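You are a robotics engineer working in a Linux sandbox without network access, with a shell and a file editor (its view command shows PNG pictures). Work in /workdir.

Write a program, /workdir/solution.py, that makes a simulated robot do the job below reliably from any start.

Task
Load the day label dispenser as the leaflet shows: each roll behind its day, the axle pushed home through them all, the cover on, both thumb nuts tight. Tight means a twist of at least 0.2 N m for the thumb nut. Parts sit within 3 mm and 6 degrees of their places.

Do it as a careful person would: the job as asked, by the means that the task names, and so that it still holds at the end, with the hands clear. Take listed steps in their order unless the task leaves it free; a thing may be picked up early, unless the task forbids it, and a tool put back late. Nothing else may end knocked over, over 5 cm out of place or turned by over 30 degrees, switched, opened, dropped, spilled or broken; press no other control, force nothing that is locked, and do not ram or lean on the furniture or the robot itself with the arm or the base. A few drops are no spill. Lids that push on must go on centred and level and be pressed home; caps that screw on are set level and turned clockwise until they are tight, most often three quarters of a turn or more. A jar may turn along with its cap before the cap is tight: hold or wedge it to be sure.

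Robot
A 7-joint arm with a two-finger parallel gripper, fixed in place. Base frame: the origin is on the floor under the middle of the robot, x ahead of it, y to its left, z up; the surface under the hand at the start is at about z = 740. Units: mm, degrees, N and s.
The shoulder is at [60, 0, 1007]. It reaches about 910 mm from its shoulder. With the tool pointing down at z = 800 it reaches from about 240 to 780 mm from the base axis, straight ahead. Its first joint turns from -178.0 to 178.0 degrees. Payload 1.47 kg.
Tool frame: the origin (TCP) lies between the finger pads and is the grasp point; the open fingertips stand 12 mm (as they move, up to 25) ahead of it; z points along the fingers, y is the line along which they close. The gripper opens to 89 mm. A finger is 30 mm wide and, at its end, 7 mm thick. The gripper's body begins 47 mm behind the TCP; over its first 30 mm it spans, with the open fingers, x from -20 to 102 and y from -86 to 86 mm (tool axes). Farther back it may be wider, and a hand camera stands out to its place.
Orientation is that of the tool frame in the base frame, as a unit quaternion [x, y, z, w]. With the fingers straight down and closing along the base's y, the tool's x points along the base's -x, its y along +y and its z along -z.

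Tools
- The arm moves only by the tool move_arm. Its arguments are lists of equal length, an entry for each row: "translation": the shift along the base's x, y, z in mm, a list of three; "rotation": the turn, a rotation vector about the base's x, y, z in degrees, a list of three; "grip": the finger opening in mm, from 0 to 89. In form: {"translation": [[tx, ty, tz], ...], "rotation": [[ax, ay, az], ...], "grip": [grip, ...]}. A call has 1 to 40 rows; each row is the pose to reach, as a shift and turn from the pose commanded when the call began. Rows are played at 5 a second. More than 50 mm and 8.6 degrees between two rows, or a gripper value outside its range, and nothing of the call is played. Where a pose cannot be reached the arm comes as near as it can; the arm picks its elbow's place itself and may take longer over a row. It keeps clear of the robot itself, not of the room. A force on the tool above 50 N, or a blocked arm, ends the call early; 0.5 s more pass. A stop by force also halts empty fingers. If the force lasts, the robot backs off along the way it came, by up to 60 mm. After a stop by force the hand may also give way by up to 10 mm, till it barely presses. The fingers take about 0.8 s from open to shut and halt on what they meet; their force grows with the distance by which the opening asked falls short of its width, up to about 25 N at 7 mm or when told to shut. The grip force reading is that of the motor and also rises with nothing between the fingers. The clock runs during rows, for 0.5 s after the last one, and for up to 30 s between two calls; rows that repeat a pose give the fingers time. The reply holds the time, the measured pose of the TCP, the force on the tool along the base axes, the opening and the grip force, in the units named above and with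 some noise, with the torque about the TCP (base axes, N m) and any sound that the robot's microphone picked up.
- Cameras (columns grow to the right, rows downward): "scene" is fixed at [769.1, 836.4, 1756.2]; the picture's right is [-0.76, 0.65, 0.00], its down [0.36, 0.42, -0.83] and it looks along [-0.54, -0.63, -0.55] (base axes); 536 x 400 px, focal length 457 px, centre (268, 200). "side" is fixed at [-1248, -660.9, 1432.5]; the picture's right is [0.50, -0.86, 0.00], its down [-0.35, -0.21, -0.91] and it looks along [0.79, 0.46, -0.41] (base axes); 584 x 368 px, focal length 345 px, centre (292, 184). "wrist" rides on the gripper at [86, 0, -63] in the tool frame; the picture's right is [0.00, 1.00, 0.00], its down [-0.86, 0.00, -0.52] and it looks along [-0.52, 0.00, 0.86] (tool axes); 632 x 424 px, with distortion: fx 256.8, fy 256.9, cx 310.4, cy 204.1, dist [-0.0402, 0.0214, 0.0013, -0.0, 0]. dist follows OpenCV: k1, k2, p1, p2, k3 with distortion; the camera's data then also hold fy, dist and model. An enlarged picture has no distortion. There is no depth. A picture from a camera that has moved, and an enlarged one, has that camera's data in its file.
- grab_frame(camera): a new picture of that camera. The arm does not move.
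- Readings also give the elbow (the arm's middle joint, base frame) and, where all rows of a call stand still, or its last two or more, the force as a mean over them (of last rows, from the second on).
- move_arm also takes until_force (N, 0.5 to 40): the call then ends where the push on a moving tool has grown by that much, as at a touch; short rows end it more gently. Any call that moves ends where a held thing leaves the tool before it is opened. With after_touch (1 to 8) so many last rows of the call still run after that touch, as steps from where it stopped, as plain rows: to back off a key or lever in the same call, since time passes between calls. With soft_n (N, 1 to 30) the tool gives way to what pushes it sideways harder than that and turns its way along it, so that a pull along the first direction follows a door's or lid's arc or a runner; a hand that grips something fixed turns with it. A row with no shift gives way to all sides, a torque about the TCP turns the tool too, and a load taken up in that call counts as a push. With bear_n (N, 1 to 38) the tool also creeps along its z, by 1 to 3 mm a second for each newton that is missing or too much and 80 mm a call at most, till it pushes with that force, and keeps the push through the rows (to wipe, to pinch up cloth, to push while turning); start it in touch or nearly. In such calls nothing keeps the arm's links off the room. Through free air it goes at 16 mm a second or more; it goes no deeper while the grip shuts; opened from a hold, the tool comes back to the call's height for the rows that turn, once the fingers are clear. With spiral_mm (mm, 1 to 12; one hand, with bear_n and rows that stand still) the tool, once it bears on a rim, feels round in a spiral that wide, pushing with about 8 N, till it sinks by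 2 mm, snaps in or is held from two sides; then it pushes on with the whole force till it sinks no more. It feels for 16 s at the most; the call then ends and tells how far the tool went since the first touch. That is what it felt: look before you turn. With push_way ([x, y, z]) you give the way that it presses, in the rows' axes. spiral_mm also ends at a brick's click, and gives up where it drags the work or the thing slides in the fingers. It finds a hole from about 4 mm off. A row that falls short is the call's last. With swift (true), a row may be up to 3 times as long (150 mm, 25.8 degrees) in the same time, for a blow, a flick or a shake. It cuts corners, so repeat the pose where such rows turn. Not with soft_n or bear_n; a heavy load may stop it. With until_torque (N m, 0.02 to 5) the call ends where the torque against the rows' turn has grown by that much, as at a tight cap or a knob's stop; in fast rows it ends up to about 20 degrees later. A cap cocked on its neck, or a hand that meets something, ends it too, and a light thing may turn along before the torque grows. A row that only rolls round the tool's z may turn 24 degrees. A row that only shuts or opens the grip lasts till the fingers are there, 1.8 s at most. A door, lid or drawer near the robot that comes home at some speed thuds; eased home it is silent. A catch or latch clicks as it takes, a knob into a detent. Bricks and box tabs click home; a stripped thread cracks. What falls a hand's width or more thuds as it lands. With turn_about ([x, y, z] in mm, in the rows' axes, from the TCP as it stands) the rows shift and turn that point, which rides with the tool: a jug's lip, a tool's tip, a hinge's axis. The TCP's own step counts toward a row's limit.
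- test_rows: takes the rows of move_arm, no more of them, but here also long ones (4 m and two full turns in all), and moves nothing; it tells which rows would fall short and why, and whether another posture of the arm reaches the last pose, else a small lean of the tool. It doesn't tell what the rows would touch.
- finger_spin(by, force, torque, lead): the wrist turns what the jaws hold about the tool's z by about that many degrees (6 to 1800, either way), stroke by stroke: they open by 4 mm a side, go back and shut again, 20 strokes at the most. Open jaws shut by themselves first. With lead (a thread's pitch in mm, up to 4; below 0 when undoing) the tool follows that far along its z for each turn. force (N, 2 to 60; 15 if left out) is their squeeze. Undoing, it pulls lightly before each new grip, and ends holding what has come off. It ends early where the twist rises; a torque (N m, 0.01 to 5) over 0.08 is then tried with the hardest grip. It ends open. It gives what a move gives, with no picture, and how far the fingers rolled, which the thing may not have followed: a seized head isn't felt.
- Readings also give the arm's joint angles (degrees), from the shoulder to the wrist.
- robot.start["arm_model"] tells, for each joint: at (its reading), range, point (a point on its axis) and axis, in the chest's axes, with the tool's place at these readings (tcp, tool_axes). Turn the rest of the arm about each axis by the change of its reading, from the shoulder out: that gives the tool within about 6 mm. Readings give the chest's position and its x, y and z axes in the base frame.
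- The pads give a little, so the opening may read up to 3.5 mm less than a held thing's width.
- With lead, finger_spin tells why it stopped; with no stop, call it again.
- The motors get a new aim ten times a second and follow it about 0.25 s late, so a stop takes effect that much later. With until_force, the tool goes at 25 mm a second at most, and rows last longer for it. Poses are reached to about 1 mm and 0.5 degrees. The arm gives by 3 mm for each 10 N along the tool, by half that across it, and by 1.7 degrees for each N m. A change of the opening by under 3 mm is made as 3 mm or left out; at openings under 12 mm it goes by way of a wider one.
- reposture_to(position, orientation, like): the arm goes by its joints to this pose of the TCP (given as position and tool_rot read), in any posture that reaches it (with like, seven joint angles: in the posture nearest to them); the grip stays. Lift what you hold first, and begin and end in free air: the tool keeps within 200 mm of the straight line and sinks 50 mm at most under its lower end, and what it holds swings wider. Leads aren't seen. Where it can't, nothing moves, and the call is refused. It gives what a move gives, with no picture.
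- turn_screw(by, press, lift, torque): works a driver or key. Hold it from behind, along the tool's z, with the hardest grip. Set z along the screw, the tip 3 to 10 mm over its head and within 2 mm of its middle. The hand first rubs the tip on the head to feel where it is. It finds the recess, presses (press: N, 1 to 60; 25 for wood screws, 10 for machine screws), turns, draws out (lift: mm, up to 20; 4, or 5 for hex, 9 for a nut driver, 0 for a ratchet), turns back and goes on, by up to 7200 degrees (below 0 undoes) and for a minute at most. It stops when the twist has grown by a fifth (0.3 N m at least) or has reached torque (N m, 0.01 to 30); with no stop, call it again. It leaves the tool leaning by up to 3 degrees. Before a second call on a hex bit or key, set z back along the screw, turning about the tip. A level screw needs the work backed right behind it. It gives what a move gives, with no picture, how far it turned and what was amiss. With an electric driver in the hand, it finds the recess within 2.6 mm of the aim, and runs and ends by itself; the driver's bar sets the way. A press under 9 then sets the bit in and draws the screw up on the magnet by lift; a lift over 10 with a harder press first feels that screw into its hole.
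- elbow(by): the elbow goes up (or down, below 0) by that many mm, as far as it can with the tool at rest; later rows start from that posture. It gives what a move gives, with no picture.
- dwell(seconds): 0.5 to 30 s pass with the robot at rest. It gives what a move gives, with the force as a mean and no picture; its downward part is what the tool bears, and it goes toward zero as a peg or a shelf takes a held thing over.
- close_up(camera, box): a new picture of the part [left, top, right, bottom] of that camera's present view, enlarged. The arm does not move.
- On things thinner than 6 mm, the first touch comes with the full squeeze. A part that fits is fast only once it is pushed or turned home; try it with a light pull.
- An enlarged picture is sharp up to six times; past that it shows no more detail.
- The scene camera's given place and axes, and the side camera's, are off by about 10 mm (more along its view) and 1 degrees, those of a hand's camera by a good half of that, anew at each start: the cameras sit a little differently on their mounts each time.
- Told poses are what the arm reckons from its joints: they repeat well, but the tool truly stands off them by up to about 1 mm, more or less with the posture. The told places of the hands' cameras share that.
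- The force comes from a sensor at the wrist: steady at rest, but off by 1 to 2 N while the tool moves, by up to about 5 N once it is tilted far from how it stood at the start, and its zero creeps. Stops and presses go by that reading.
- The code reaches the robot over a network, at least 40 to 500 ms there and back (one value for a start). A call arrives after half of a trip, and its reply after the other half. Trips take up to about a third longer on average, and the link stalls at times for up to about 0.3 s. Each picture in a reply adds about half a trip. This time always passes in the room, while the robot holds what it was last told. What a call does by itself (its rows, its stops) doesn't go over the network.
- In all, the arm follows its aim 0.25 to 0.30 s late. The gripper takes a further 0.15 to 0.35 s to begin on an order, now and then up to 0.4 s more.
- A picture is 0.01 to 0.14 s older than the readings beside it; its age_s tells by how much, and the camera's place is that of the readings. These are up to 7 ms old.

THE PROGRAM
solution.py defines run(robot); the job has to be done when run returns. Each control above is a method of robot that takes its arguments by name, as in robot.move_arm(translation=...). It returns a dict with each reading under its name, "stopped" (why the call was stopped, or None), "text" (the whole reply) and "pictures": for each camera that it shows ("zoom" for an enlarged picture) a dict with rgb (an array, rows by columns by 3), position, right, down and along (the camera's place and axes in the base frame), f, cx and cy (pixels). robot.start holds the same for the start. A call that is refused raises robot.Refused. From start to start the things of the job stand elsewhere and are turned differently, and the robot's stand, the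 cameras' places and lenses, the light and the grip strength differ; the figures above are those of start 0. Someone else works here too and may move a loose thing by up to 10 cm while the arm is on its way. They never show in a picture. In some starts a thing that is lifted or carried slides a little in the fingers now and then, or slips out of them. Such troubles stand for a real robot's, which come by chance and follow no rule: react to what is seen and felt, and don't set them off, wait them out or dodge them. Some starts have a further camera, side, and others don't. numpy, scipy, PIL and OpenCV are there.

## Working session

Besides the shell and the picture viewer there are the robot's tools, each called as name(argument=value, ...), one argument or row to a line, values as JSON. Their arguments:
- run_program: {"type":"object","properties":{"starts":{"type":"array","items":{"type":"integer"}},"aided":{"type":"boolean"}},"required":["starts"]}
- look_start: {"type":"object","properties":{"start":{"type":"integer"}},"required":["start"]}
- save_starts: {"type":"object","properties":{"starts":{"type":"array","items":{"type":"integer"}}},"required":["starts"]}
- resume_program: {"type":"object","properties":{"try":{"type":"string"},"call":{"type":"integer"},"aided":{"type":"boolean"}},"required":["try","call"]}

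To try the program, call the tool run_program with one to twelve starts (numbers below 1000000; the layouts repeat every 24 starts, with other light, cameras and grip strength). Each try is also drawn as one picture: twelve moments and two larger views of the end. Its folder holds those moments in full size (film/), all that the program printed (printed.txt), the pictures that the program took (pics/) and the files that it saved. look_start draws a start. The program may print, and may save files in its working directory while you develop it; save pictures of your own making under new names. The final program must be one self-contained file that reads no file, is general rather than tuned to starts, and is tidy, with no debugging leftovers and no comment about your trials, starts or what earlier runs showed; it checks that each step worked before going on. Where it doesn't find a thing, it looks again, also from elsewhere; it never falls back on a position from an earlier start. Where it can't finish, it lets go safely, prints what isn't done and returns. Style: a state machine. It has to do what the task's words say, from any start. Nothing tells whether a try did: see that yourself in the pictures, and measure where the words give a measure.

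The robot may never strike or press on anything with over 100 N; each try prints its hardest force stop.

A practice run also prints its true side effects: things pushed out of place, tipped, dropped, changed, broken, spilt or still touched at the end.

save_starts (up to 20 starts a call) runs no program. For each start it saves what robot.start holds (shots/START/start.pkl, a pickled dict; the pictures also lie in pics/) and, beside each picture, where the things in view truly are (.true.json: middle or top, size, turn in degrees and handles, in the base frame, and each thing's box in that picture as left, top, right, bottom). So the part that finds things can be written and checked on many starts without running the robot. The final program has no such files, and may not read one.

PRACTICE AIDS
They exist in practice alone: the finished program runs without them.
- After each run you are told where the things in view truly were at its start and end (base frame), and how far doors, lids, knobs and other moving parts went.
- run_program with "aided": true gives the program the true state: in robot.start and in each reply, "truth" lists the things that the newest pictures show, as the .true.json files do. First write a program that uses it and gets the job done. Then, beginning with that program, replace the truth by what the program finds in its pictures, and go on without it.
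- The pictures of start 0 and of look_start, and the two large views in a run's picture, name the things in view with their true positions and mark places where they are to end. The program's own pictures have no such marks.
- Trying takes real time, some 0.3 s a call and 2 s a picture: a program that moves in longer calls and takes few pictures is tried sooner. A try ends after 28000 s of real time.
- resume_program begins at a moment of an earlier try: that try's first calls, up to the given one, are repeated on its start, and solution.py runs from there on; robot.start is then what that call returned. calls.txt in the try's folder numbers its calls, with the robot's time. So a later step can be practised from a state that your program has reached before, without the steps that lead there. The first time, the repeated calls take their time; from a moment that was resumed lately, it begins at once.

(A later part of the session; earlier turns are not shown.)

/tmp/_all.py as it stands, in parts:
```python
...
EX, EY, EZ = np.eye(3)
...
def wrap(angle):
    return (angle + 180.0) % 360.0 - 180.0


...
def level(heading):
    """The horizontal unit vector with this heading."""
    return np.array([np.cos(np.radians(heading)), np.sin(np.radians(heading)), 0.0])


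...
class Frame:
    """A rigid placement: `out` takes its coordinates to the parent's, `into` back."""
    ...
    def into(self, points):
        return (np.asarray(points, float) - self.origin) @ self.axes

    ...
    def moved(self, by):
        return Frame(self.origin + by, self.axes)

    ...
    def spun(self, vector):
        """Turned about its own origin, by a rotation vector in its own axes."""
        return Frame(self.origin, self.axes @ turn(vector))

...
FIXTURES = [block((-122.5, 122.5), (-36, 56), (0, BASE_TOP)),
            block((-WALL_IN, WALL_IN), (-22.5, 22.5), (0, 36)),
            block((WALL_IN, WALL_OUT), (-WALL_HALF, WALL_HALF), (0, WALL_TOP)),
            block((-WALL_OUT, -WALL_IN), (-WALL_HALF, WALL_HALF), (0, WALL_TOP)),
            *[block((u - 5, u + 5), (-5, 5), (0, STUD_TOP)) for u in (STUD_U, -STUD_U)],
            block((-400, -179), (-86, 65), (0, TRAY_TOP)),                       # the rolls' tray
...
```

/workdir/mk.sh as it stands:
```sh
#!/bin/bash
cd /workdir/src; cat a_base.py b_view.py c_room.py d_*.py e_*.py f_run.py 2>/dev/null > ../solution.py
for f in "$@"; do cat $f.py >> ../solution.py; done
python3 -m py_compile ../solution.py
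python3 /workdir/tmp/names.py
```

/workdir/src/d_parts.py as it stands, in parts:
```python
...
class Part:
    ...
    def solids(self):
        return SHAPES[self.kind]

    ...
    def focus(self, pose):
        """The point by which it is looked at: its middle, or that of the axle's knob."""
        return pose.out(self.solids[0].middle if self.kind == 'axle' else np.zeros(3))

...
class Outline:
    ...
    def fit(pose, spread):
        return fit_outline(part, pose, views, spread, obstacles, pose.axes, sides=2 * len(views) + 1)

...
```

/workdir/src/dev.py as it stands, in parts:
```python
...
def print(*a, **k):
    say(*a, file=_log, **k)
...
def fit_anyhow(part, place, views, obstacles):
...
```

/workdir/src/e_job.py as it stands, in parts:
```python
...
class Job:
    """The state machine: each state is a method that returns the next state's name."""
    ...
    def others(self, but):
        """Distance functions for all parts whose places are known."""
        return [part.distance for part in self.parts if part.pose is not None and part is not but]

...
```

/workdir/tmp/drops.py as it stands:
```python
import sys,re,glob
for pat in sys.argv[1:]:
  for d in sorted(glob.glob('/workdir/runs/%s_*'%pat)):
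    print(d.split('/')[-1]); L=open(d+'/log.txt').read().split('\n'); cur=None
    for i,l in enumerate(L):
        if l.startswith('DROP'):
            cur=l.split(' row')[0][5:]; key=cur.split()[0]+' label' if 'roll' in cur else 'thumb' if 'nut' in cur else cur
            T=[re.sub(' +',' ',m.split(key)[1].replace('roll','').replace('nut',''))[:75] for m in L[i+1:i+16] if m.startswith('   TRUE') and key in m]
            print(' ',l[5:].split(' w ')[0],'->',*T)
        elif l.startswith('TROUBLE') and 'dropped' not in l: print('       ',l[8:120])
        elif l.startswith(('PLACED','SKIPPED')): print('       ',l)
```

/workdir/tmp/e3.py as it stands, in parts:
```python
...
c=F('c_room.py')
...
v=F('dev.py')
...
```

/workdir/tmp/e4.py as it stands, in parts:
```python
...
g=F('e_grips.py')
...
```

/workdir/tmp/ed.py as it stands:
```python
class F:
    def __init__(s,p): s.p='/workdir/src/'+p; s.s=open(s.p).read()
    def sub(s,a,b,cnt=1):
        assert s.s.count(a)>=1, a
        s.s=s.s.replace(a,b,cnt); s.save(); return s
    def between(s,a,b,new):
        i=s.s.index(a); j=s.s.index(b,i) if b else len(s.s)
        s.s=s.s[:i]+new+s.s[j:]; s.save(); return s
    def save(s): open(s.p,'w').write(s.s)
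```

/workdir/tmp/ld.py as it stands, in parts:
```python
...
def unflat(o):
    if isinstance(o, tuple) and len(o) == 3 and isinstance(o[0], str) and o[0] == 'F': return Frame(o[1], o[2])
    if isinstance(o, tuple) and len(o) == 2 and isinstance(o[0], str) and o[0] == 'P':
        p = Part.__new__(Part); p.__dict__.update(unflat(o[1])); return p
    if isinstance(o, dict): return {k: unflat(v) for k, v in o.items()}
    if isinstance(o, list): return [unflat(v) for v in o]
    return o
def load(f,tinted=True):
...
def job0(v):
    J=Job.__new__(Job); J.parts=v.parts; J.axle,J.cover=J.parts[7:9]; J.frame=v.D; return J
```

```bash
cd /workdir; cat > tmp/t31.py <<'E'
exec(open('tmp/ld.py').read())
def axle_pitch(t):
    ext = t['foot_top_z'][1] - t['foot_top_z'][0]; tilt = np.radians(t['tilt'])
    ps = np.radians(np.arange(0, 30, 0.05)); r = np.arccos(np.clip(np.cos(tilt) / np.cos(ps), -1, 1))
    return np.degrees(ps[np.abs(262 * np.sin(ps) + 22 * np.cos(ps) * (np.abs(np.cos(r)) + np.sin(r)) - ext).argmin()])
def cases(kind):
    for f in sorted(glob.glob('runs/04[1-9]*/x*.ex')+glob.glob('runs/0[5-9]*/x*.ex')):
        d=pickle.load(open(f,'rb'))
        if d['kind']==kind: yield f,d
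if __name__=='__main__':
  only=sys.argv[1:] 
  for f,d in cases('axle'):
    run=os.path.dirname(f); V=[load(run+'/w%04d.pk'%n) for n in d['ns']]; g=unflat(d['place'])
    T=[t for v in V for t in v.truth or [] if 'axle' in t['name']]
    J=job0(V[0]); p=J.axle; s='absent'; near=False
    if T:
        t=T[0]; c=V[0].D.into(t['centre']); h=wrap(t['yaw']-V[0].D.heading+180); pitch=axle_pitch(t)
        knob=c-121*np.cos(np.radians(pitch))*level(h); near=np.linalg.norm((knob-p.focus(g))[:2])<45
        s='true %s h %.0f pitch %.1f knob off %s'%(c.round(0),h,pitch,(knob-p.focus(g))[:2].round(0))
    t0=time.process_time(); pose,q=fit_anyhow(p,g,V,FIXTURES+J.others(p))
    print(f[5:-3],'NEAR' if near else 'far ','q %.2f'%q,'gh %.0f'%g.heading,'h %.0f pitch %.1f'%(pose.heading,np.degrees(np.arcsin(pose.axes[2,0]))),('err %s '%(pose.origin-c).round(0)+s) if near else '','%.1fs'%(time.process_time()-t0))
E
python3 tmp/t31.py > tmp/o31a.txt; grep NEAR tmp/o31a.txt | cut -c1-170; grep -c far tmp/o31a.txt; grep far tmp/o31a.txt | sort -k4 -r | head -5
```

```text
042_start10/x0183 NEAR q 1.39 gh 37 h 37 pitch -2.8 err [-0. -0.  1.] true [-189.  114.   12.] h 37 pitch 3.3 knob off [0. 0.] 1.6s
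042_start10/x0211 NEAR q 1.41 gh 22 h 23 pitch -3.3 err [ 0. -0.  1.] true [-223.   89.   12.] h 22 pitch 3.4 knob off [1. 2.] 1.3s
042_start10/x0318 NEAR q 1.46 gh 18 h 18 pitch -3.3 err [-0.  1.  1.] true [-238.   81.   12.] h 18 pitch 3.4 knob off [1. 1.] 1.3s
042_start16/x0182 NEAR q 1.23 gh -31 h -31 pitch 1.2 err [ 1. -1. -1.] true [  2. 130.  14.] h -31 pitch 1.9 knob off [-2.  0.] 1.6s
042_start16/x0210 NEAR q 1.50 gh -3 h -3 pitch -1.4 err [ 1. -1.  0.] true [-63.  72.   7.] h -3 pitch 1.5 knob off [-1.  1.] 1.4s
042_start16/x0234 NEAR q 1.38 gh -2 h -3 pitch -0.9 err [ 2. -2.  1.] true [-63.  72.   7.] h -3 pitch 1.5 knob off [-1.  3.] 1.4s
042_start16/x0262 NEAR q 1.30 gh -6 h -6 pitch -1.0 err [ 1. -2.  1.] true [-65.  84.   7.] h -6 pitch 1.4 knob off [-1.  2.] 1.3s
042_start20/x0175 NEAR q 1.54 gh 43 h 43 pitch -2.5 err [-1.  2. -1.] true [-90. 114.  10.] h 43 pitch 2.4 knob off [ 1. -1.] 1.5s
042_start20/x0225 NEAR q 1.50 gh 19 h 19 pitch -1.5 err [-1.  2. -0.] true [-178.  221.    8.] h 19 pitch 1.5 knob off [ 0. -1.] 1.3s
042_start20/x0269 NEAR q 1.47 gh 19 h 19 pitch -2.0 err [-1.  2. -1.] true [-178.  221.    8.] h 19 pitch 1.5 knob off [ 0. -2.] 1.3s
042_start20/x0299 NEAR q 1.45 gh 19 h 19 pitch -1.8 err [-1.  2. -1.] true [-178.  221.    8.] h 19 pitch 1.5 knob off [ 1. -2.] 1.3s
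042_start5/x0181 NEAR q 1.54 gh 58 h 58 pitch -1.9 err [ 1. -1. -1.] true [ 47. 248.   8.] h 58 pitch 1.5 knob off [-1.  1.] 1.3s
042_start5/x0215 NEAR q 1.40 gh 35 h 35 pitch -3.2 err [ 0. -1. -0.] true [-173.  110.   12.] h 35 pitch 3.2 knob off [-1.  0.] 1.2s
042_start7/x0238 NEAR q 0.39 gh 2 h -0 pitch -1.1 err [ 9. 32. -2.] true [-218.  -13.   13.] h -18 pitch 3.6 knob off [8. 9.] 1.2s
042_start7/x0348 NEAR q 0.61 gh 0 h -1 pitch 0.2 err [ 7. 35.  6.] true [-218.  -13.   13.] h -18 pitch 3.6 knob off [-1.  6.] 1.2s
048_start95/x0213 NEAR q 1.32 gh 2 h 2 pitch -1.9 err [ 1.  0. -0.] true [-267.   -9.   12.] h 2 pitch 1.9 knob off [ 1. -1.] 1.3s
048_start95/x0254 NEAR q 1.48 gh -13 h -14 pitch -3.6 err [ 1.  0. -0.] true [-256.   36.   13.] h -14 pitch 3.2 knob off [6. 0.] 1.2s
049_start10/x0217 NEAR q 1.49 gh 10 h 10 pitch -4.2 err [ 1. -0.  0.] true [-177.   68.   13.] h 10 pitch 3.8 knob off [ 0. -0.] 1.3s
049_start10/x0250 NEAR q 1.49 gh 6 h 6 pitch 2.7 err [ 1. -0.  1.] true [-211.   49.   21.] h 6 pitch 2.6 knob off [1. 0.] 1.2s
049_start10/x0348 NEAR q 1.28 gh 4 h 4 pitch 0.6 err [ 1.  1. -4.] true [-228.   41.   21.] h 4 pitch 2.5 knob off [ 2. -1.] 1.4s
049_start10/x0389 NEAR q 1.41 gh 0 h 0 pitch -1.4 err [1. 0. 1.] true [-66. 168.   8.] h -0 pitch 1.5 knob off [-0.  0.] 1.4s
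049_start16/x0179 NEAR q 1.33 gh -139 h -139 pitch -1.5 err [ 1. -2.  0.] true [-70. 142.   7.] h -139 pitch 1.5 knob off [-2.  2.] 1.3s
049_start16/x0210 NEAR q 1.28 gh -28 h -27 pitch 1.2 err [ 1. -2.  1.] true [-202.  -28.   18.] h -28 pitch 1.7 knob off [1. 2.] 1.3s
049_start16/x0243 NEAR q 1.24 gh -15 h -16 pitch -3.9 err [ 1. -2. -1.] true [-232.  -53.   12.] h -17 pitch 3.6 knob off [2. 3.] 1.5s
049_start20/x0175 NEAR q 1.36 gh 47 h 47 pitch -1.9 err [-1.  1. -1.] true [-85. 120.   8.] h 47 pitch 1.5 knob off [ 1. -2.] 1.4s
049_start20/x0312 NEAR q 1.54 gh 21 h 21 pitch -2.0 err [-0.  1. -1.] true [-143.  166.    8.] h 21 pitch 1.5 knob off [0. 0.] 1.3s
049_start20/x0343 NEAR q 1.54 gh 21 h 21 pitch -1.6 err [-1.  1. -0.] true [-143.  166.    8.] h 21 pitch 1.5 knob off [ 0. -0.] 1.5s
049_start20/x0376 NEAR q 1.58 gh 19 h 19 pitch -1.3 err [-1.  2.  0.] true [-147.  148.    8.] h 19 pitch 1.5 knob off [ 1. -1.] 1.6s
049_start3/x0178 NEAR q 1.60 gh 0 h -0 pitch -1.6 err [ 0. -0.  0.] true [-86. 175.   8.] h -0 pitch 1.5 knob off [0. 0.] 1.2s
049_start3/x0273 NEAR q 0.47 gh -2 h -3 pitch 0.9 err [  0. -18. -23.] true [-242.    1.   50.] h 6 pitch 16.0 knob off [9. 5.] 1.5s
049_start3/x0387 NEAR q 0.81 gh -2 h -1 pitch 0.1 err [  6. -14. -33.] true [-242.    1.   50.] h 6 pitch 16.0 knob off [8. 4.] 1.6s
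049_start3/x0512 NEAR q 0.84 gh 1 h -0 pitch 2.0 err [  6. -12. -29.] true [-242.    1.   50.] h 6 pitch 16.0 knob off [6. 2.] 1.3s
049_start3/x0640 NEAR q 0.44 gh -4 h -4 pitch 0.1 err [ -0. -19. -25.] true [-242.    1.   50.] h 6 pitch 16.0 knob off [10.  5.] 1.5s
049_start3/x0731 NEAR q 0.77 gh 11 h 13 pitch 2.8 err [  3.  15. -27.] true [-242.    1.   50.] h 6 pitch 16.0 knob off [ 7. -1.] 1.5s
049_start3/x0806 NEAR q 1.55 gh -32 h -32 pitch -1.6 err [0. 0. 0.] true [-159.  129.    8.] h -32 pitch 1.6 knob off [ 1. -0.] 1.4s
049_start5/x0257 NEAR q 0.91 gh -4 h 0 pitch 0.2 err [  7. -13. -34.] true [-226.   10.   52.] h 7 pitch 17.1 knob off [1. 6.] 1.4s
049_start5/x0341 NEAR q 0.89 gh 0 h 0 pitch 1.3 err [  7. -13. -33.] true [-226.   10.   52.] h 7 pitch 17.1 knob off [3. 4.] 1.3s
049_start5/x0439 NEAR q 0.85 gh 8 h 8 pitch 3.4 err [  6.   2. -27.] true [-226.   10.   52.] h 7 pitch 17.1 knob off [ 3. -0.] 1.2s
049_start5/x0540 NEAR q 0.87 gh -2 h 0 pitch 0.9 err [  7. -13. -33.] true [-226.   10.   52.] h 7 pitch 17.1 knob off [7. 4.] 1.4s
049_start5/x0632 NEAR q 0.89 gh 7 h 7 pitch 4.0 err [  5.   1. -26.] true [-226.   10.   52.] h 7 pitch 17.1 knob off [0. 2.] 1.2s
049_start5/x0669 NEAR q 1.31 gh -13 h -14 pitch -3.7 err [ 1. -1. -1.] true [-257.   -6.   13.] h -14 pitch 3.3 knob off [ 2. -0.] 1.3s
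049_start5/x0705 NEAR q 1.27 gh -7 h -7 pitch -5.3 err [ 1.  0. -3.] true [-262.   -3.   15.] h -8 pitch 4.3 knob off [3. 1.] 1.5s
049_start7/x0186 NEAR q 1.32 gh -48 h -47 pitch -3.9 err [ 1. -0.  1.] true [-189.   26.   14.] h -47 pitch 4.2 knob off [-0. -3.] 1.3s
049_start7/x0214 NEAR q 1.26 gh -68 h -68 pitch -1.1 err [ 3.  0. -2.] true [-214.    9.   17.] h -68 pitch 0.0 knob off [-0. -1.] 1.7s
049_start7/x0305 NEAR q 1.21 gh -36 h -35 pitch -1.6 err [ 1.  0. -3.] true [-212.   17.   17.] h -34 pitch 0.1 knob off [3. 4.] 1.3s
34
042_start3/x0349 far  q 0.71 gh 1 h 1 pitch 0.2  1.2s
049_start3/x0654 far  q 0.66 gh 1 h 1 pitch 0.5  1.2s
042_start3/x0279 far  q 0.66 gh 0 h -2 pitch -0.5  1.1s
049_start3/x0288 far  q 0.65 gh 1 h -1 pitch -0.9  1.3s
042_start3/x0202 far  q 0.65 gh -0 h -1 pitch -0.2  1.4s
```

```bash
cd /workdir; python3 - <<'E'
exec(open('/workdir/tmp/ed.py').read())
f=F('d_parts.py')
f.between("""        fits = [fit(guess.moved(height * EZ), (12, 12, 8, 0.01, 6, 4))""","""    if part.kind == 'cover':
        fits""","""        best, knob = (guess, 0.0), part.focus(guess)
        for swing, (height, pitch) in product((0, 9, -9, 18, -18), ((0, 0), (8, 0), (16, 0), (4, 9), (4, 17), (30, -9), (55, -15))):
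            axes = guess.spun(swing * EZ).spun(-pitch * EY).axes
            pose = Frame(knob + height * EZ - axes @ part.solids[0].middle, axes)
            best = max(best, fit(pose, (12, 12, 8, 0.01, 6, 6)), key=lambda fit: fit[1])
            if best[1] > 1.25:
                break
        return fit(best[0], (3, 3, 3, 0.01, 2, 2))
""")
E
python3 tmp/t31.py > tmp/o31b.txt; grep NEAR tmp/o31b.txt | cut -c1-170; grep -c far tmp/o31b.txt; grep far tmp/o31b.txt | sort -k4 -r | head -8
```

```text
042_start10/x0183 NEAR q 1.39 gh 37 h 37 pitch -2.8 err [-0. -0.  1.] true [-189.  114.   12.] h 37 pitch 3.3 knob off [0. 0.] 0.6s
042_start10/x0211 NEAR q 1.41 gh 22 h 23 pitch -3.3 err [ 0. -0.  1.] true [-223.   89.   12.] h 22 pitch 3.4 knob off [1. 2.] 0.5s
042_start10/x0318 NEAR q 1.46 gh 18 h 18 pitch -3.3 err [-0.  1.  1.] true [-238.   81.   12.] h 18 pitch 3.4 knob off [1. 1.] 0.4s
042_start16/x0182 NEAR q 1.23 gh -31 h -31 pitch 1.1 err [ 1. -1. -1.] true [  2. 130.  14.] h -31 pitch 1.9 knob off [-2.  0.] 10.9s
042_start16/x0210 NEAR q 1.50 gh -3 h -3 pitch -1.4 err [ 1. -1.  0.] true [-63.  72.   7.] h -3 pitch 1.5 knob off [-1.  1.] 0.7s
042_start16/x0234 NEAR q 1.38 gh -2 h -3 pitch -0.9 err [ 2. -2.  1.] true [-63.  72.   7.] h -3 pitch 1.5 knob off [-1.  3.] 0.6s
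042_start16/x0262 NEAR q 1.30 gh -6 h -6 pitch -1.0 err [ 1. -2.  1.] true [-65.  84.   7.] h -6 pitch 1.4 knob off [-1.  2.] 0.6s
042_start20/x0175 NEAR q 1.54 gh 43 h 43 pitch -2.5 err [-1.  2. -1.] true [-90. 114.  10.] h 43 pitch 2.4 knob off [ 1. -1.] 0.7s
042_start20/x0225 NEAR q 1.50 gh 19 h 19 pitch -1.5 err [-1.  2. -0.] true [-178.  221.    8.] h 19 pitch 1.5 knob off [ 0. -1.] 0.7s
042_start20/x0269 NEAR q 1.47 gh 19 h 19 pitch -2.0 err [-1.  2. -1.] true [-178.  221.    8.] h 19 pitch 1.5 knob off [ 0. -2.] 0.6s
042_start20/x0299 NEAR q 1.45 gh 19 h 19 pitch -1.8 err [-1.  2. -1.] true [-178.  221.    8.] h 19 pitch 1.5 knob off [ 1. -2.] 0.8s
042_start5/x0181 NEAR q 1.54 gh 58 h 58 pitch -1.9 err [ 1. -1. -1.] true [ 47. 248.   8.] h 58 pitch 1.5 knob off [-1.  1.] 0.7s
042_start5/x0215 NEAR q 1.40 gh 35 h 35 pitch -3.2 err [ 0. -1. -0.] true [-173.  110.   12.] h 35 pitch 3.2 knob off [-1.  0.] 0.6s
042_start7/x0238 NEAR q 1.25 gh 2 h -19 pitch -3.0 err [ 0. -0.  0.] true [-218.  -13.   13.] h -18 pitch 3.6 knob off [8. 9.] 12.0s
042_start7/x0348 NEAR q 1.15 gh 0 h -20 pitch -5.7 err [-1. -3. -5.] true [-218.  -13.   13.] h -18 pitch 3.6 knob off [-1.  6.] 10.9s
048_start95/x0213 NEAR q 1.32 gh 2 h 2 pitch -1.9 err [1. 0. 0.] true [-267.   -9.   12.] h 2 pitch 1.9 knob off [ 1. -1.] 0.6s
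048_start95/x0254 NEAR q 1.48 gh -13 h -14 pitch -3.6 err [ 1.  0. -0.] true [-256.   36.   13.] h -14 pitch 3.2 knob off [6. 0.] 0.5s
049_start10/x0217 NEAR q 1.49 gh 10 h 10 pitch -4.2 err [ 1. -0.  0.] true [-177.   68.   13.] h 10 pitch 3.8 knob off [ 0. -0.] 0.6s
049_start10/x0250 NEAR q 1.49 gh 6 h 6 pitch 2.7 err [ 1. -0.  1.] true [-211.   49.   21.] h 6 pitch 2.6 knob off [1. 0.] 0.6s
049_start10/x0348 NEAR q 1.28 gh 4 h 4 pitch 0.6 err [ 1.  0. -4.] true [-228.   41.   21.] h 4 pitch 2.5 knob off [ 2. -1.] 0.6s
049_start10/x0389 NEAR q 1.41 gh 0 h 0 pitch -1.4 err [1. 0. 1.] true [-66. 168.   8.] h -0 pitch 1.5 knob off [-0.  0.] 0.6s
049_start16/x0179 NEAR q 1.34 gh -139 h -139 pitch -1.5 err [ 1. -2.  0.] true [-70. 142.   7.] h -139 pitch 1.5 knob off [-2.  2.] 0.7s
049_start16/x0210 NEAR q 1.28 gh -28 h -27 pitch 1.2 err [ 1. -2.  1.] true [-202.  -28.   18.] h -28 pitch 1.7 knob off [1. 2.] 1.0s
049_start16/x0243 NEAR q 1.22 gh -15 h -16 pitch -3.9 err [ 1. -2. -1.] true [-232.  -53.   12.] h -17 pitch 3.6 knob off [2. 3.] 1.5s
049_start20/x0175 NEAR q 1.36 gh 47 h 47 pitch -1.8 err [-1.  1. -1.] true [-85. 120.   8.] h 47 pitch 1.5 knob off [ 1. -2.] 0.7s
049_start20/x0312 NEAR q 1.54 gh 21 h 21 pitch -2.0 err [-0.  1. -1.] true [-143.  166.    8.] h 21 pitch 1.5 knob off [0. 0.] 0.6s
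049_start20/x0343 NEAR q 1.54 gh 21 h 21 pitch -1.6 err [-1.  1.  0.] true [-143.  166.    8.] h 21 pitch 1.5 knob off [ 0. -0.] 0.7s
049_start20/x0376 NEAR q 1.58 gh 19 h 19 pitch -1.3 err [-1.  2.  0.] true [-147.  148.    8.] h 19 pitch 1.5 knob off [ 1. -1.] 0.8s
049_start3/x0178 NEAR q 1.60 gh 0 h -0 pitch -1.6 err [ 0. -0.  0.] true [-86. 175.   8.] h -0 pitch 1.5 knob off [0. 0.] 0.6s
049_start3/x0273 NEAR q 1.31 gh -2 h 6 pitch 15.5 err [ 1. -0. -0.] true [-242.    1.   50.] h 6 pitch 16.0 knob off [9. 5.] 4.4s
049_start3/x0387 NEAR q 1.26 gh -2 h 6 pitch 15.8 err [ 1. -0. -0.] true [-242.    1.   50.] h 6 pitch 16.0 knob off [8. 4.] 4.6s
049_start3/x0512 NEAR q 1.28 gh 1 h 6 pitch 15.8 err [ 1. -0. -0.] true [-242.    1.   50.] h 6 pitch 16.0 knob off [6. 2.] 2.1s
049_start3/x0640 NEAR q 1.30 gh -4 h 6 pitch 15.7 err [ 1. -0. -0.] true [-242.    1.   50.] h 6 pitch 16.0 knob off [10.  5.] 3.8s
049_start3/x0731 NEAR q 1.18 gh 11 h 6 pitch 15.7 err [ 1. -0. -0.] true [-242.    1.   50.] h 6 pitch 16.0 knob off [ 7. -1.] 12.7s
049_start3/x0806 NEAR q 1.55 gh -32 h -32 pitch -1.6 err [0. 0. 0.] true [-159.  129.    8.] h -32 pitch 1.6 knob off [ 1. -0.] 0.6s
049_start5/x0257 NEAR q 1.39 gh -4 h 7 pitch 16.8 err [ 1. -0.  0.] true [-226.   10.   52.] h 7 pitch 17.1 knob off [1. 6.] 4.0s
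049_start5/x0341 NEAR q 1.34 gh 0 h 7 pitch 16.1 err [ 1. -1. -1.] true [-226.   10.   52.] h 7 pitch 17.1 knob off [3. 4.] 1.7s
049_start5/x0439 NEAR q 1.33 gh 8 h 7 pitch 16.9 err [ 1. -1.  0.] true [-226.   10.   52.] h 7 pitch 17.1 knob off [ 3. -0.] 2.1s
049_start5/x0540 NEAR q 1.34 gh -2 h 7 pitch 16.7 err [ 1. -0. -0.] true [-226.   10.   52.] h 7 pitch 17.1 knob off [7. 4.] 4.1s
049_start5/x0632 NEAR q 1.33 gh 7 h 7 pitch 16.6 err [ 1. -1. -0.] true [-226.   10.   52.] h 7 pitch 17.1 knob off [0. 2.] 1.8s
049_start5/x0669 NEAR q 1.30 gh -13 h -14 pitch -3.8 err [ 1. -0. -1.] true [-257.   -6.   13.] h -14 pitch 3.3 knob off [ 2. -0.] 0.6s
049_start5/x0705 NEAR q 1.24 gh -7 h -8 pitch -4.4 err [ 1. -1. -1.] true [-262.   -3.   15.] h -8 pitch 4.3 knob off [3. 1.] 5.9s
049_start7/x0186 NEAR q 1.32 gh -48 h -47 pitch -3.9 err [ 1. -0.  1.] true [-189.   26.   14.] h -47 pitch 4.2 knob off [-0. -3.] 0.7s
049_start7/x0214 NEAR q 1.27 gh -68 h -68 pitch -1.2 err [ 3.  0. -2.] true [-214.    9.   17.] h -68 pitch 0.0 knob off [-0. -1.] 1.0s
049_start7/x0305 NEAR q 1.23 gh -36 h -34 pitch -0.9 err [ 2.  1. -1.] true [-212.   17.   17.] h -34 pitch 0.1 knob off [3. 4.] 11.9s
34
042_start3/x0349 far  q 0.75 gh 1 h 8 pitch -0.3  12.8s
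049_start3/x0288 far  q 0.71 gh 1 h -1 pitch -0.1  11.9s
042_start3/x0202 far  q 0.71 gh -0 h 8 pitch 0.4  12.5s
049_start3/x0411 far  q 0.69 gh 1 h -1 pitch 0.1  11.1s
042_start3/x0430 far  q 0.69 gh 0 h 15 pitch 9.0  10.4s
049_start3/x0654 far  q 0.68 gh 1 h 19 pitch 0.3  11.9s
042_start3/x0279 far  q 0.64 gh 0 h -2 pitch -0.5  12.0s
042_start7/x0251 far  q 0.63 gh 2 h 12 pitch -14.1  3.0s
```

```bash
cd /workdir; sed -i 's/if best\[1\] > 1.25:/if best[1] > 1.2:/' src/d_parts.py; sed -i 's/^DROPS = .*/DROPS = dict(roll=1, axle=0, cover=0, nut=0); PER_PART = 6/' src/md.py; cat > src/mr.py <<'E'
_choose = Job.choose
def choose(self):
    return 'done' if all(p.done for p in self.parts[:7]) else _choose(self)
Job.choose = choose
E
./mk.sh dev md mr
```

```text
(no output)
```

run_program(
  starts=[25,26,30,31,40,39,34,41],
  aided=true,
)

```text
start 25: the program ran to its end; ended at 1295 s after 597 calls; force stops 0; side effects: none; picture: runs/053_start25/film.png
truly, at the start (base frame, mm): blue label roll middle [570.0, -343.0, 770.0], turned 0.0 degrees; yellow label roll middle [656.0, -259.0, 770.0], turned 0.0 degrees; red label roll middle [570.0, -399.0, 770.0], turned 0.0 degrees; brown label roll middle [570.0, -231.0, 770.0], turned 0.0 degrees; green label roll middle [656.0, -371.0, 770.0], turned 0.0 degrees; orange label roll middle [570.0, -287.0, 770.0], turned 0.0 degrees; black label roll middle [656.0, -315.0, 770.0], turned 0.0 degrees; axle rod middle [421.0, -94.0, 748.0], turned 22.0 degrees; clear cover middle [691.0, 57.0, 755.0], turned -79.0 degrees; thumb nut middle [473.0, -265.0, 748.0], turned -72.0 degrees; thumb nut middle [380.0, -232.0, 748.0], turned -95.0 degrees
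truly, at the end (base frame, mm): blue label roll middle [604.0, 68.0, 785.0], turned -180.0 degrees; yellow label roll middle [606.0, 36.0, 786.0], turned 0.0 degrees; red label roll middle [605.0, 7.0, 785.0], turned -1.0 degrees; brown label roll middle [604.0, -25.0, 786.0], turned -180.0 degrees; green label roll middle [604.0, -56.0, 786.0], turned 0.0 degrees; orange label roll middle [604.0, -88.0, 786.0], turned 0.0 degrees; black label roll middle [604.0, -118.0, 785.0], turned -180.0 degrees; axle rod middle [421.0, -94.0, 748.0], turned 22.0 degrees; clear cover middle [691.0, 57.0, 755.0], turned -79.0 degrees; thumb nut middle [473.0, -265.0, 748.0], turned -72.0 degrees; thumb nut middle [380.0, -232.0, 748.0], turned -95.0 degrees; day label leaflet middle [895.0, -69.0, 873.0], turned -94.0 degrees

start 26: the program ran to its end; ended at 1492 s after 695 calls; force stops 0; side effects: none; picture: runs/053_start26/film.png
truly, at the start (base frame, mm): blue label roll middle [161.0, -646.0, 770.0], turned -45.0 degrees; yellow label roll middle [281.0, -647.0, 770.0], turned -45.0 degrees; red label roll middle [121.0, -685.0, 770.0], turned -45.0 degrees; brown label roll middle [240.0, -567.0, 770.0], turned -45.0 degrees; green label roll middle [202.0, -726.0, 770.0], turned -45.0 degrees; orange label roll middle [200.0, -606.0, 770.0], turned -45.0 degrees; black label roll middle [242.0, -687.0, 770.0], turned -45.0 degrees; axle rod middle [284.0, -297.0, 748.0], turned -42.0 degrees; clear cover middle [505.0, -515.0, 755.0], turned -137.0 degrees; thumb nut middle [174.0, -458.0, 748.0], turned -103.0 degrees; thumb nut middle [77.0, -444.0, 748.0], turned -147.0 degrees
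truly, at the end (base frame, mm): blue label roll middle [476.0, -378.0, 786.0], turned -45.0 degrees; yellow label roll middle [453.0, -402.0, 786.0], turned -45.0 degrees; red label roll middle [431.0, -424.0, 786.0], turned 135.0 degrees; brown label roll middle [411.0, -447.0, 786.0], turned 135.0 degrees; green label roll middle [387.0, -468.0, 786.0], turned -45.0 degrees; orange label roll middle [365.0, -490.0, 785.0], turned -45.0 degrees; black label roll middle [344.0, -512.0, 786.0], turned -45.0 degrees; axle rod middle [284.0, -297.0, 748.0], turned -42.0 degrees; clear cover middle [505.0, -515.0, 755.0], turned -137.0 degrees; thumb nut middle [174.0, -458.0, 748.0], turned -103.0 degrees; thumb nut middle [77.0, -444.0, 748.0], turned -147.0 degrees; day label leaflet middle [484.0, -761.0, 873.0], turned -137.0 degrees; spacer sleeve middle [700.0, -219.0, 752.0], turned -135.0 degrees; bearing ring middle [629.0, -148.0, 745.0], turned -135.0 degrees; spindle nut middle [771.0, -290.0, 749.0], turned -135.0 degrees

start 30: the program ran to its end; ended at 1054 s after 586 calls; force stops 0; side effects: none; picture: runs/053_start30/film.png
truly, at the start (base frame, mm): blue label roll middle [457.0, 180.0, 770.0], turned -90.0 degrees; yellow label roll middle [541.0, 94.0, 770.0], turned -90.0 degrees; red label roll middle [401.0, 180.0, 770.0], turned -90.0 degrees; brown label roll middle [569.0, 180.0, 770.0], turned -90.0 degrees; green label roll middle [429.0, 94.0, 770.0], turned -90.0 degrees; orange label roll middle [513.0, 180.0, 770.0], turned -90.0 degrees; black label roll middle [485.0, 94.0, 770.0], turned -90.0 degrees; axle rod middle [678.0, 315.0, 748.0], turned 173.0 degrees; clear cover middle [756.0, 42.0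, 755.0], turned 179.0 degrees; thumb nut middle [511.0, 268.0, 748.0], turned -171.0 degrees; thumb nut middle [486.0, 362.0, 748.0], turned 174.0 degrees; day label leaflet middle [665.0, -142.0, 873.0], turned -177.0 degrees
truly, at the end (base frame, mm): blue label roll middle [868.0, 146.0, 786.0], turned 90.0 degrees; yellow label roll middle [838.0, 146.0, 786.0], turned -90.0 degrees; red label roll middle [806.0, 145.0, 786.0], turned -90.0 degrees; brown label roll middle [776.0, 143.0, 786.0], turned 90.0 degrees; green label roll middle [744.0, 145.0, 786.0], turned -91.0 degrees; orange label roll middle [713.0, 145.0, 786.0], turned -90.0 degrees; black label roll middle [682.0, 147.0, 786.0], turned -90.0 degrees; axle rod middle [678.0, 315.0, 748.0], turned 173.0 degrees; clear cover middle [756.0, 42.0, 755.0], turned 179.0 degrees; thumb nut middle [511.0, 268.0, 748.0], turned -171.0 degrees; thumb nut middle [486.0, 362.0, 748.0], turned 174.0 degrees; day label leaflet middle [665.0, -142.0, 873.0], turned -177.0 degrees

start 31: the program ran to its end; ended at 849 s after 490 calls; force stops 0; side effects: none; picture: runs/053_start31/film.png
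truly, at the start (base frame, mm): blue label roll middle [570.0, -243.0, 770.0], turned 0.0 degrees; yellow label roll middle [656.0, -159.0, 770.0], turned 0.0 degrees; red label roll middle [570.0, -299.0, 770.0], turned 0.0 degrees; brown label roll middle [570.0, -131.0, 770.0], turned 0.0 degrees; green label roll middle [656.0, -271.0, 770.0], turned 0.0 degrees; orange label roll middle [570.0, -187.0, 770.0], turned 0.0 degrees; black label roll middle [656.0, -215.0, 770.0], turned 0.0 degrees; axle rod middle [429.0, 25.0, 748.0], turned 128.0 degrees; clear cover middle [707.0, 75.0, 755.0], turned -90.0 degrees; thumb nut middle [388.0, -124.0, 748.0], turned -84.0 degrees; thumb nut middle [499.0, -236.0, 748.0], turned -75.0 degrees
truly, at the end (base frame, mm): blue label roll middle [606.0, 168.0, 786.0], turned 1.0 degrees; yellow label roll middle [604.0, 136.0, 785.0], turned 0.0 degrees; red label roll middle [603.0, 106.0, 786.0], turned 180.0 degrees; brown label roll middle [603.0, 75.0, 786.0], turned 0.0 degrees; green label roll middle [603.0, 44.0, 786.0], turned -180.0 degrees; orange label roll middle [605.0, 12.0, 785.0], turned 0.0 degrees; black label roll middle [606.0, -18.0, 786.0], turned 180.0 degrees; axle rod middle [429.0, 25.0, 748.0], turned 128.0 degrees; clear cover middle [709.0, 73.0, 755.0], turned -92.0 degrees; thumb nut middle [388.0, -124.0, 748.0], turned -84.0 degrees; thumb nut middle [499.0, -236.0, 748.0], turned -75.0 degrees; day label leaflet middle [881.0, -52.0, 873.0], turned -84.0 degrees

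start 40: the program ran to its end; ended at 1171 s after 566 calls; force stops 0; side effects: none; picture: runs/053_start40/film.png
truly, at the start (base frame, mm): blue label roll middle [161.0, -646.0, 770.0], turned -45.0 degrees; yellow label roll middle [281.0, -647.0, 770.0], turned -45.0 degrees; red label roll middle [121.0, -685.0, 770.0], turned -45.0 degrees; brown label roll middle [240.0, -567.0, 770.0], turned -45.0 degrees; green label roll middle [202.0, -726.0, 770.0], turned -45.0 degrees; orange label roll middle [200.0, -606.0, 770.0], turned -45.0 degrees; black label roll middle [242.0, -687.0, 770.0], turned -45.0 degrees; axle rod middle [260.0, -389.0, 748.0], turned 83.0 degrees; clear cover middle [510.0, -486.0, 755.0], turned -134.0 degrees; thumb nut middle [185.0, -529.0, 748.0], turned -169.0 degrees; thumb nut middle [117.0, -573.0, 748.0], turned -102.0 degrees
truly, at the end (base frame, mm): blue label roll middle [475.0, -378.0, 786.0], turned -45.0 degrees; yellow label roll middle [453.0, -400.0, 786.0], turned 135.0 degrees; red label roll middle [433.0, -424.0, 786.0], turned 135.0 degrees; brown label roll middle [410.0, -444.0, 786.0], turned -45.0 degrees; green label roll middle [388.0, -466.0, 786.0], turned 135.0 degrees; orange label roll middle [368.0, -490.0, 786.0], turned 135.0 degrees; black label roll middle [346.0, -512.0, 785.0], turned 135.0 degrees; axle rod middle [260.0, -389.0, 748.0], turned 83.0 degrees; clear cover middle [510.0, -486.0, 755.0], turned -134.0 degrees; thumb nut middle [185.0, -529.0, 748.0], turned -169.0 degrees; thumb nut middle [117.0, -573.0, 748.0], turned -102.0 degrees; day label leaflet middle [599.0, -653.0, 873.0], turned -142.0 degrees

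start 39: the program ran to its end; ended at 1755 s after 914 calls; force stops 0; side effects: dl sat on the floor; picture: runs/053_start39/film.png
truly, at the start (base frame, mm): blue label roll middle [457.0, 129.0, 770.0], turned -90.0 degrees; yellow label roll middle [541.0, 43.0, 770.0], turned -90.0 degrees; red label roll middle [401.0, 129.0, 770.0], turned -90.0 degrees; brown label roll middle [569.0, 129.0, 770.0], turned -90.0 degrees; green label roll middle [429.0, 43.0, 770.0], turned -90.0 degrees; orange label roll middle [513.0, 129.0, 770.0], turned -90.0 degrees; black label roll middle [485.0, 43.0, 770.0], turned -90.0 degrees; axle rod middle [650.0, 266.0, 748.0], turned -100.0 degrees; clear cover middle [741.0, 11.0, 755.0], turned 178.0 degrees; thumb nut middle [583.0, 266.0, 748.0], turned -179.0 degrees; thumb nut middle [474.0, 209.0, 748.0], turned -28.0 degrees; day label leaflet middle [748.0, -196.0, 873.0], turned -175.0 degrees
truly, at the end (base frame, mm): blue label roll middle [868.0, 96.0, 785.0], turned -90.0 degrees; yellow label roll middle [836.0, 96.0, 786.0], turned 90.0 degrees; red label roll middle [806.0, 95.0, 786.0], turned 90.0 degrees; brown label roll middle [775.0, 94.0, 786.0], turned -90.0 degrees; green label roll middle [743.0, 96.0, 786.0], turned 90.0 degrees; orange label roll middle [1324.0, 1920.0, 26.0], turned 68.0 degrees; black label roll middle [683.0, 93.0, 786.0], turned 90.0 degrees; axle rod middle [642.0, 267.0, 748.0], turned -101.0 degrees; clear cover middle [741.0, 14.0, 755.0], turned -178.0 degrees; thumb nut middle [583.0, 266.0, 748.0], turned -179.0 degrees; thumb nut middle [474.0, 209.0, 748.0], turned -28.0 degrees; day label leaflet middle [748.0, -196.0, 873.0],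 turned -175.0 degrees
skipped orange roll 863

start 34: the program ran to its end; ended at 1002 s after 520 calls; force stops 0; side effects: none; picture: runs/053_start34/film.png
truly, at the start (base frame, mm): blue label roll middle [570.0, -343.0, 770.0], turned 0.0 degrees; yellow label roll middle [656.0, -259.0, 770.0], turned 0.0 degrees; red label roll middle [570.0, -399.0, 770.0], turned 0.0 degrees; brown label roll middle [570.0, -231.0, 770.0], turned 0.0 degrees; green label roll middle [656.0, -371.0, 770.0], turned 0.0 degrees; orange label roll middle [570.0, -287.0, 770.0], turned 0.0 degrees; black label roll middle [656.0, -315.0, 770.0], turned 0.0 degrees; axle rod middle [466.0, -81.0, 748.0], turned -59.0 degrees; clear cover middle [707.0, -25.0, 755.0], turned -90.0 degrees; thumb nut middle [496.0, -246.0, 748.0], turned -110.0 degrees; thumb nut middle [502.0, -316.0, 748.0], turned -64.0 degrees
truly, at the end (base frame, mm): blue label roll middle [605.0, 67.0, 785.0], turned 0.0 degrees; yellow label roll middle [604.0, 37.0, 786.0], turned 180.0 degrees; red label roll middle [607.0, 5.0, 786.0], turned 0.0 degrees; brown label roll middle [607.0, -26.0, 786.0], turned 0.0 degrees; green label roll middle [603.0, -55.0, 786.0], turned 0.0 degrees; orange label roll middle [606.0, -87.0, 786.0], turned 0.0 degrees; black label roll middle [606.0, -119.0, 786.0], turned 180.0 degrees; axle rod middle [466.0, -81.0, 748.0], turned -59.0 degrees; clear cover middle [707.0, -25.0, 755.0], turned -90.0 degrees; thumb nut middle [496.0, -246.0, 748.0], turned -110.0 degrees; thumb nut middle [502.0, -316.0, 748.0], turned -64.0 degrees; day label leaflet middle [874.0, -30.0, 873.0], turned -84.0 degrees

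start 41: the program ran to its end; ended at 2148 s after 805 calls; force stops 0; side effects: none; picture: runs/053_start41/film.png
truly, at the start (base frame, mm): blue label roll middle [161.0, -646.0, 770.0], turned -45.0 degrees; yellow label roll middle [281.0, -647.0, 770.0], turned -45.0 degrees; red label roll middle [121.0, -685.0, 770.0], turned -45.0 degrees; brown label roll middle [240.0, -567.0, 770.0], turned -45.0 degrees; green label roll middle [202.0, -726.0, 770.0], turned -45.0 degrees; orange label roll middle [200.0, -606.0, 770.0], turned -45.0 degrees; black label roll middle [241.0, -687.0, 770.0], turned -45.0 degrees; axle rod middle [245.0, -310.0, 748.0], turned -107.0 degrees; clear cover middle [477.0, -514.0, 755.0], turned -134.0 degrees; thumb nut middle [130.0, -509.0, 748.0], turned -137.0 degrees; thumb nut middle [23.0, -499.0, 748.0], turned 73.0 degrees; bearing ring middle [629.0, -148.0, 745.0], turned -135.0 degrees
truly, at the end (base frame, mm): blue label roll middle [474.0, -379.0, 786.0], turned 134.0 degrees; yellow label roll middle [453.0, -401.0, 786.0], turned -45.0 degrees; red label roll middle [432.0, -424.0, 786.0], turned 135.0 degrees; brown label roll middle [336.0, -485.0, 782.0], turned -9.0 degrees; green label roll middle [389.0, -467.0, 786.0], turned 135.0 degrees; orange label roll middle [165.0, -396.0, 752.0], turned -131.0 degrees; black label roll middle [241.0, -687.0, 770.0], turned -45.0 degrees; axle rod middle [245.0, -310.0, 748.0], turned -107.0 degrees; clear cover middle [477.0, -514.0, 755.0], turned -134.0 degrees; thumb nut middle [130.0, -509.0, 748.0], turned -137.0 degrees; thumb nut middle [23.0, -499.0, 748.0], turned 73.0 degrees
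skipped brown roll 568
```

```bash
cd /workdir; python3 tmp/drops.py 053 | cut -c1-150 | awk '/PLACED.* 1$/{printf " ok\n";next} /->/{printf "%s",$0; p=1; next} {print}' | sed 's/ \[7[0-9.]*, [0-9.]*\]//'
```

```text
053_start25
  blue roll row 11 of 15 [ 26. -15. 165.] ->  [54.7 -0.3 46.3] yaw -146.0 tilt 23         PLACED blue roll 0
  yellow roll row 1 of 12 [-234.  -52.  140.] ->  [-233.3 -54.3 30.3] yaw -90.0 tilt 90         PLACED yellow roll 0
  red roll row 8 of 15 [-132.  -22.  165.] ->  [-185.3 -25.3 20.3] yaw -19.0 tilt 161  ok
  brown roll row 7 of 9 [ -2.  -0. 165.] ->  [-7.3 -1.3 46.3] yaw -167.0 tilt 26         fit_roll brown roll the brown roll did not go down into its place
        fit_roll brown roll the brown roll did not go down into its place
        PLACED brown roll 3
  green roll row 4 of 12 [-231.  -53.  140.] ->  [-230.3 -67.3 23.3] yaw -142.0 tilt 16         PLACED green roll 0
  orange roll row 7 of 9 [-62.   0. 165.] ->  [-93.3 5.7 59.3] yaw -76.0 tilt 100         PLACED orange roll 0
  black roll row 5 of 9 [-154.  -24.  165.] ->  [-195.3 -54.3 29.3] yaw 90.0 tilt 90         PLACED black roll 0
053_start26
  blue roll row 10 of 15 [ -7. -19. 165.] ->  [-54.1 -6.8 47. ] yaw -55.9 tilt 163         PLACED blue roll 0
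  yellow roll row 2 of 12 [-198.  -54.  140.] ->  [-244.6 -157.2 26. ] yaw -92.9 tilt 90         search yellow roll the arm was stopped on its way: stopped in row 3: the arm was blocked (arm near the robot's b
        PLACED yellow roll 2
  red roll row 2 of 15 [-342.   19.  165.] ->  [-361. -4.8 33. ] yaw 96.1 tilt 94  ok
  brown roll row 5 of 9 [-71.   3. 165.] ->  [-39.9 0.3 46. ] yaw -158.9 tilt 25         fit_roll brown roll the brown roll did not go down into its place
        fit_roll brown roll the brown roll did not go down into its place
        PLACED brown roll 3
  green roll row 7 of 12 [-126.  -36.  165.] ->  [-167.8 -53.1 15. ] yaw 64.1 tilt 174         PLACED green roll 2
  orange roll row 3 of 9 [-195.   15.  165.] ->  [-194.9 33.1 30. ] yaw -89.9 tilt 90         PLACED orange roll 0
  black roll row 5 of 9 [-154.  -24.  165.] ->  [-194.8 -10.7 30. ] yaw -89.9 tilt 90         PLACED black roll 0
053_start30
  blue roll row 2 of 14 [-298.   39.  165.] ->  [-304.1 -3.7 33.7] yaw 91.9 tilt 93  ok
  yellow roll row 8 of 10 [ 53.   0. 143.] ->  [ 8.9 -1.2 45.7] yaw -36.1 tilt 154         take yellow roll the yellow roll cannot be reached where it lies
 ok
  red roll row 6 of 13 [-162.   44.  141.] ->  [-162. 46.1 25.7] yaw -88.1 tilt 90         PLACED red roll 0
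  brown roll row 5 of 9 [-72.  18. 165.] ->  [-138.9 84. 11.7] yaw -152.1 tilt 180  ok
  green roll row 2 of 11 [-307.  -44.  165.] ->  [-348.2 -52.6 29.7] yaw -90.1 tilt 90         PLACED green roll 0
  orange roll row 7 of 9 [-62.   0. 165.] ->  [-57.1 0.9 54.7] yaw -154.1 tilt 67         PLACED orange roll 0
  black roll row 2 of 9 [-257.  -47.  165.] ->  [-266.2 -52.8 29.7] yaw -94.1 tilt 90         PLACED black roll 0
053_start31
  blue roll row 2 of 14 [-285.   18.  165.] ->  [-292.2 31.7 32.5] yaw -168.0 tilt 57         PLACED blue roll 0
  yellow roll row 8 of 11 [ 27. -14. 140.] ->  [ 52.7 -55.4 26.5] yaw 177.0 tilt 90         PLACED yellow roll 0
  red roll row 5 of 14 [-230.  -13.  165.] ->  [-235.3 -91.3 20.5] yaw -165.0 tilt 161         PLACED red roll 0
  brown roll row 7 of 9 [ -0.   0. 165.] ->  [-30.2 0.6 46.5] yaw -90.0 tilt 90         PLACED brown roll 0
  green roll row 8 of 12 [-93. -26. 140.] ->  [-153.3 -43.3 12.5] yaw -10.0 tilt 180  ok
  orange roll row 2 of 9 [-229.   20.  165.] ->  [-239.2 32.7 30.5] yaw -90.0 tilt 90         PLACED orange roll 0
  black roll row 4 of 9 [-186.  -34.  165.] ->  [-218.3 -54.3 30.5] yaw 90.0 tilt 90         PLACED black roll 0
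053_start34
  blue roll row 4 of 15 [-217.   -4.  165.] ->  [-186. -17.1 30.3] yaw 175.2 tilt 90         PLACED blue roll 0
  yellow roll row 10 of 12 [ 60.  -0. 140.] ->  [27.9 4.6 48.3] yaw -5.8 tilt 180         PLACED yellow roll 0
  red roll row 8 of 15 [-132.  -22.  165.] ->  [-145. -17. 26.3] yaw -89.8 tilt 90         PLACED red roll 0
  brown roll row 1 of 9 [-206.   34.  165.] ->  [-203.2 34.8 30.3] yaw -89.8 tilt 90         PLACED brown roll 0
  green roll row 10 of 12 [-31.  -0. 140.] ->  [-81.1 3.2 48.3] yaw -68.8 tilt 156         take green roll the hand was stopped: stopped in row 4: the held thing left the tool; the commanded pose is now 
 ok
  orange roll row 1 of 9 [-263.   34.  165.] ->  [-300.2 34.5 24.3] yaw -34.8 tilt 180  ok
  black roll row 3 of 9 [-219.  -42.  165.] ->  [-208.9 -53.2 30.3] yaw 87.2 tilt 90         PLACED black roll 0
053_start39
  blue roll row 6 of 14 [-142.   38.  165.] ->  [-140. 48.4 43.3] yaw -164.6 tilt 78         PLACED blue roll 0
  yellow roll row 6 of 10 [-22. -15. 141.] ->  [-11.4 -38.8 36.3] yaw -172.6 tilt 46         PLACED yellow roll 0
  red roll row 1 of 13 [-344.   36.  140.] ->  [-351.7 -3.1 35.3] yaw 104.4 tilt 97  ok
  brown roll row 7 of 9 [ -3.   0. 165.] ->  [ 1.3 2.3 56.3] yaw -159.6 tilt 63         PLACED brown roll 0
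  green roll row 8 of 11 [-70.  -7. 165.] ->  [ 45.4 -151.4 26.3] yaw 97.4 tilt 90         take green roll the green roll cannot be reached where it lies
        take green roll the green roll cannot be reached where it lies
        take green roll the green roll cannot be reached where it lies
        PLACED green roll 4
  orange roll row 6 of 9 [-95.   9. 165.] ->  [ 536.8 1829. -713.7] yaw 68.4 tilt 90 [-11.0, 63.0]         search orange roll the orange roll was not found
        search orange roll the orange roll was not found
        search orange roll the orange roll was not found
        search orange roll the orange roll was not found
        search orange roll the orange roll was not found
        search orange roll the orange roll was not found
        SKIPPED orange roll
  black roll row 3 of 9 [-222.  -38.  165.] ->  [-247.3 -54.4 30.3] yaw 89.4 tilt 90         PLACED black roll 0
053_start40
  blue roll row 4 of 15 [-215.   -2.  165.] ->  [-170.8 -19.7 19.3] yaw 154.8 tilt 17  ok
  yellow roll row 3 of 12 [-162.  -53.  140.] ->  [-127.1 -69.3 12.3] yaw -94.2 tilt 0  ok
  red roll row 4 of 15 [-270.   -1.  165.] ->  [-296. -4.5 34.3] yaw 88.8 tilt 91  ok
  brown roll row 3 of 9 [-138.   14.  165.] ->  [-187. 13.6 20.3] yaw -18.2 tilt 162         fit_roll brown roll the brown roll did not go down into its place
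        fit_roll brown roll the brown roll did not go down into its place
        PLACED brown roll 3
  green roll row 7 of 12 [-125.  -34.  165.] ->  [-135.6 -53.7 26.3] yaw 136.8 tilt 90         PLACED green roll 0
  orange roll row 4 of 9 [-162.    8.  165.] ->  [-151.6 16.3 12.3] yaw -147.2 tilt 0  ok
  black roll row 4 of 9 [-184.  -35.  165.] ->  [-200.6 -55. 30.3] yaw 87.8 tilt 90         PLACED black roll 0
053_start41
  blue roll row 11 of 15 [ 27. -14. 165.] ->  [-34.7 -15.2 47.8] yaw -26.1 tilt 180         PLACED blue roll 0
  yellow roll row 1 of 12 [-234.  -52.  140.] ->  [-236.2 -55.2 29.8] yaw -91.1 tilt 90         PLACED yellow roll 0
  red roll row 9 of 15 [-97. -20. 165.] ->  [-173.9 -12.9 18.8] yaw -17.1 tilt 164  ok
  brown roll row 6 of 9 [-36.   0. 165.] ->  [-82. 23.8 41.8] yaw -54.1 tilt 156         take brown roll the brown roll is no longer where it was
        take brown roll the brown roll is no longer where it was
        take brown roll the brown roll is no longer where it was
        take brown roll the brown roll is no longer where it was
        take brown roll the brown roll is no longer where it was
        take brown roll the brown roll is no longer where it was
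        SKIPPED brown roll
  green roll row 3 of 12 [-263.  -55.  165.] ->  [-225.6 -57.4 20.8] yaw -146.1 tilt 12  ok
```

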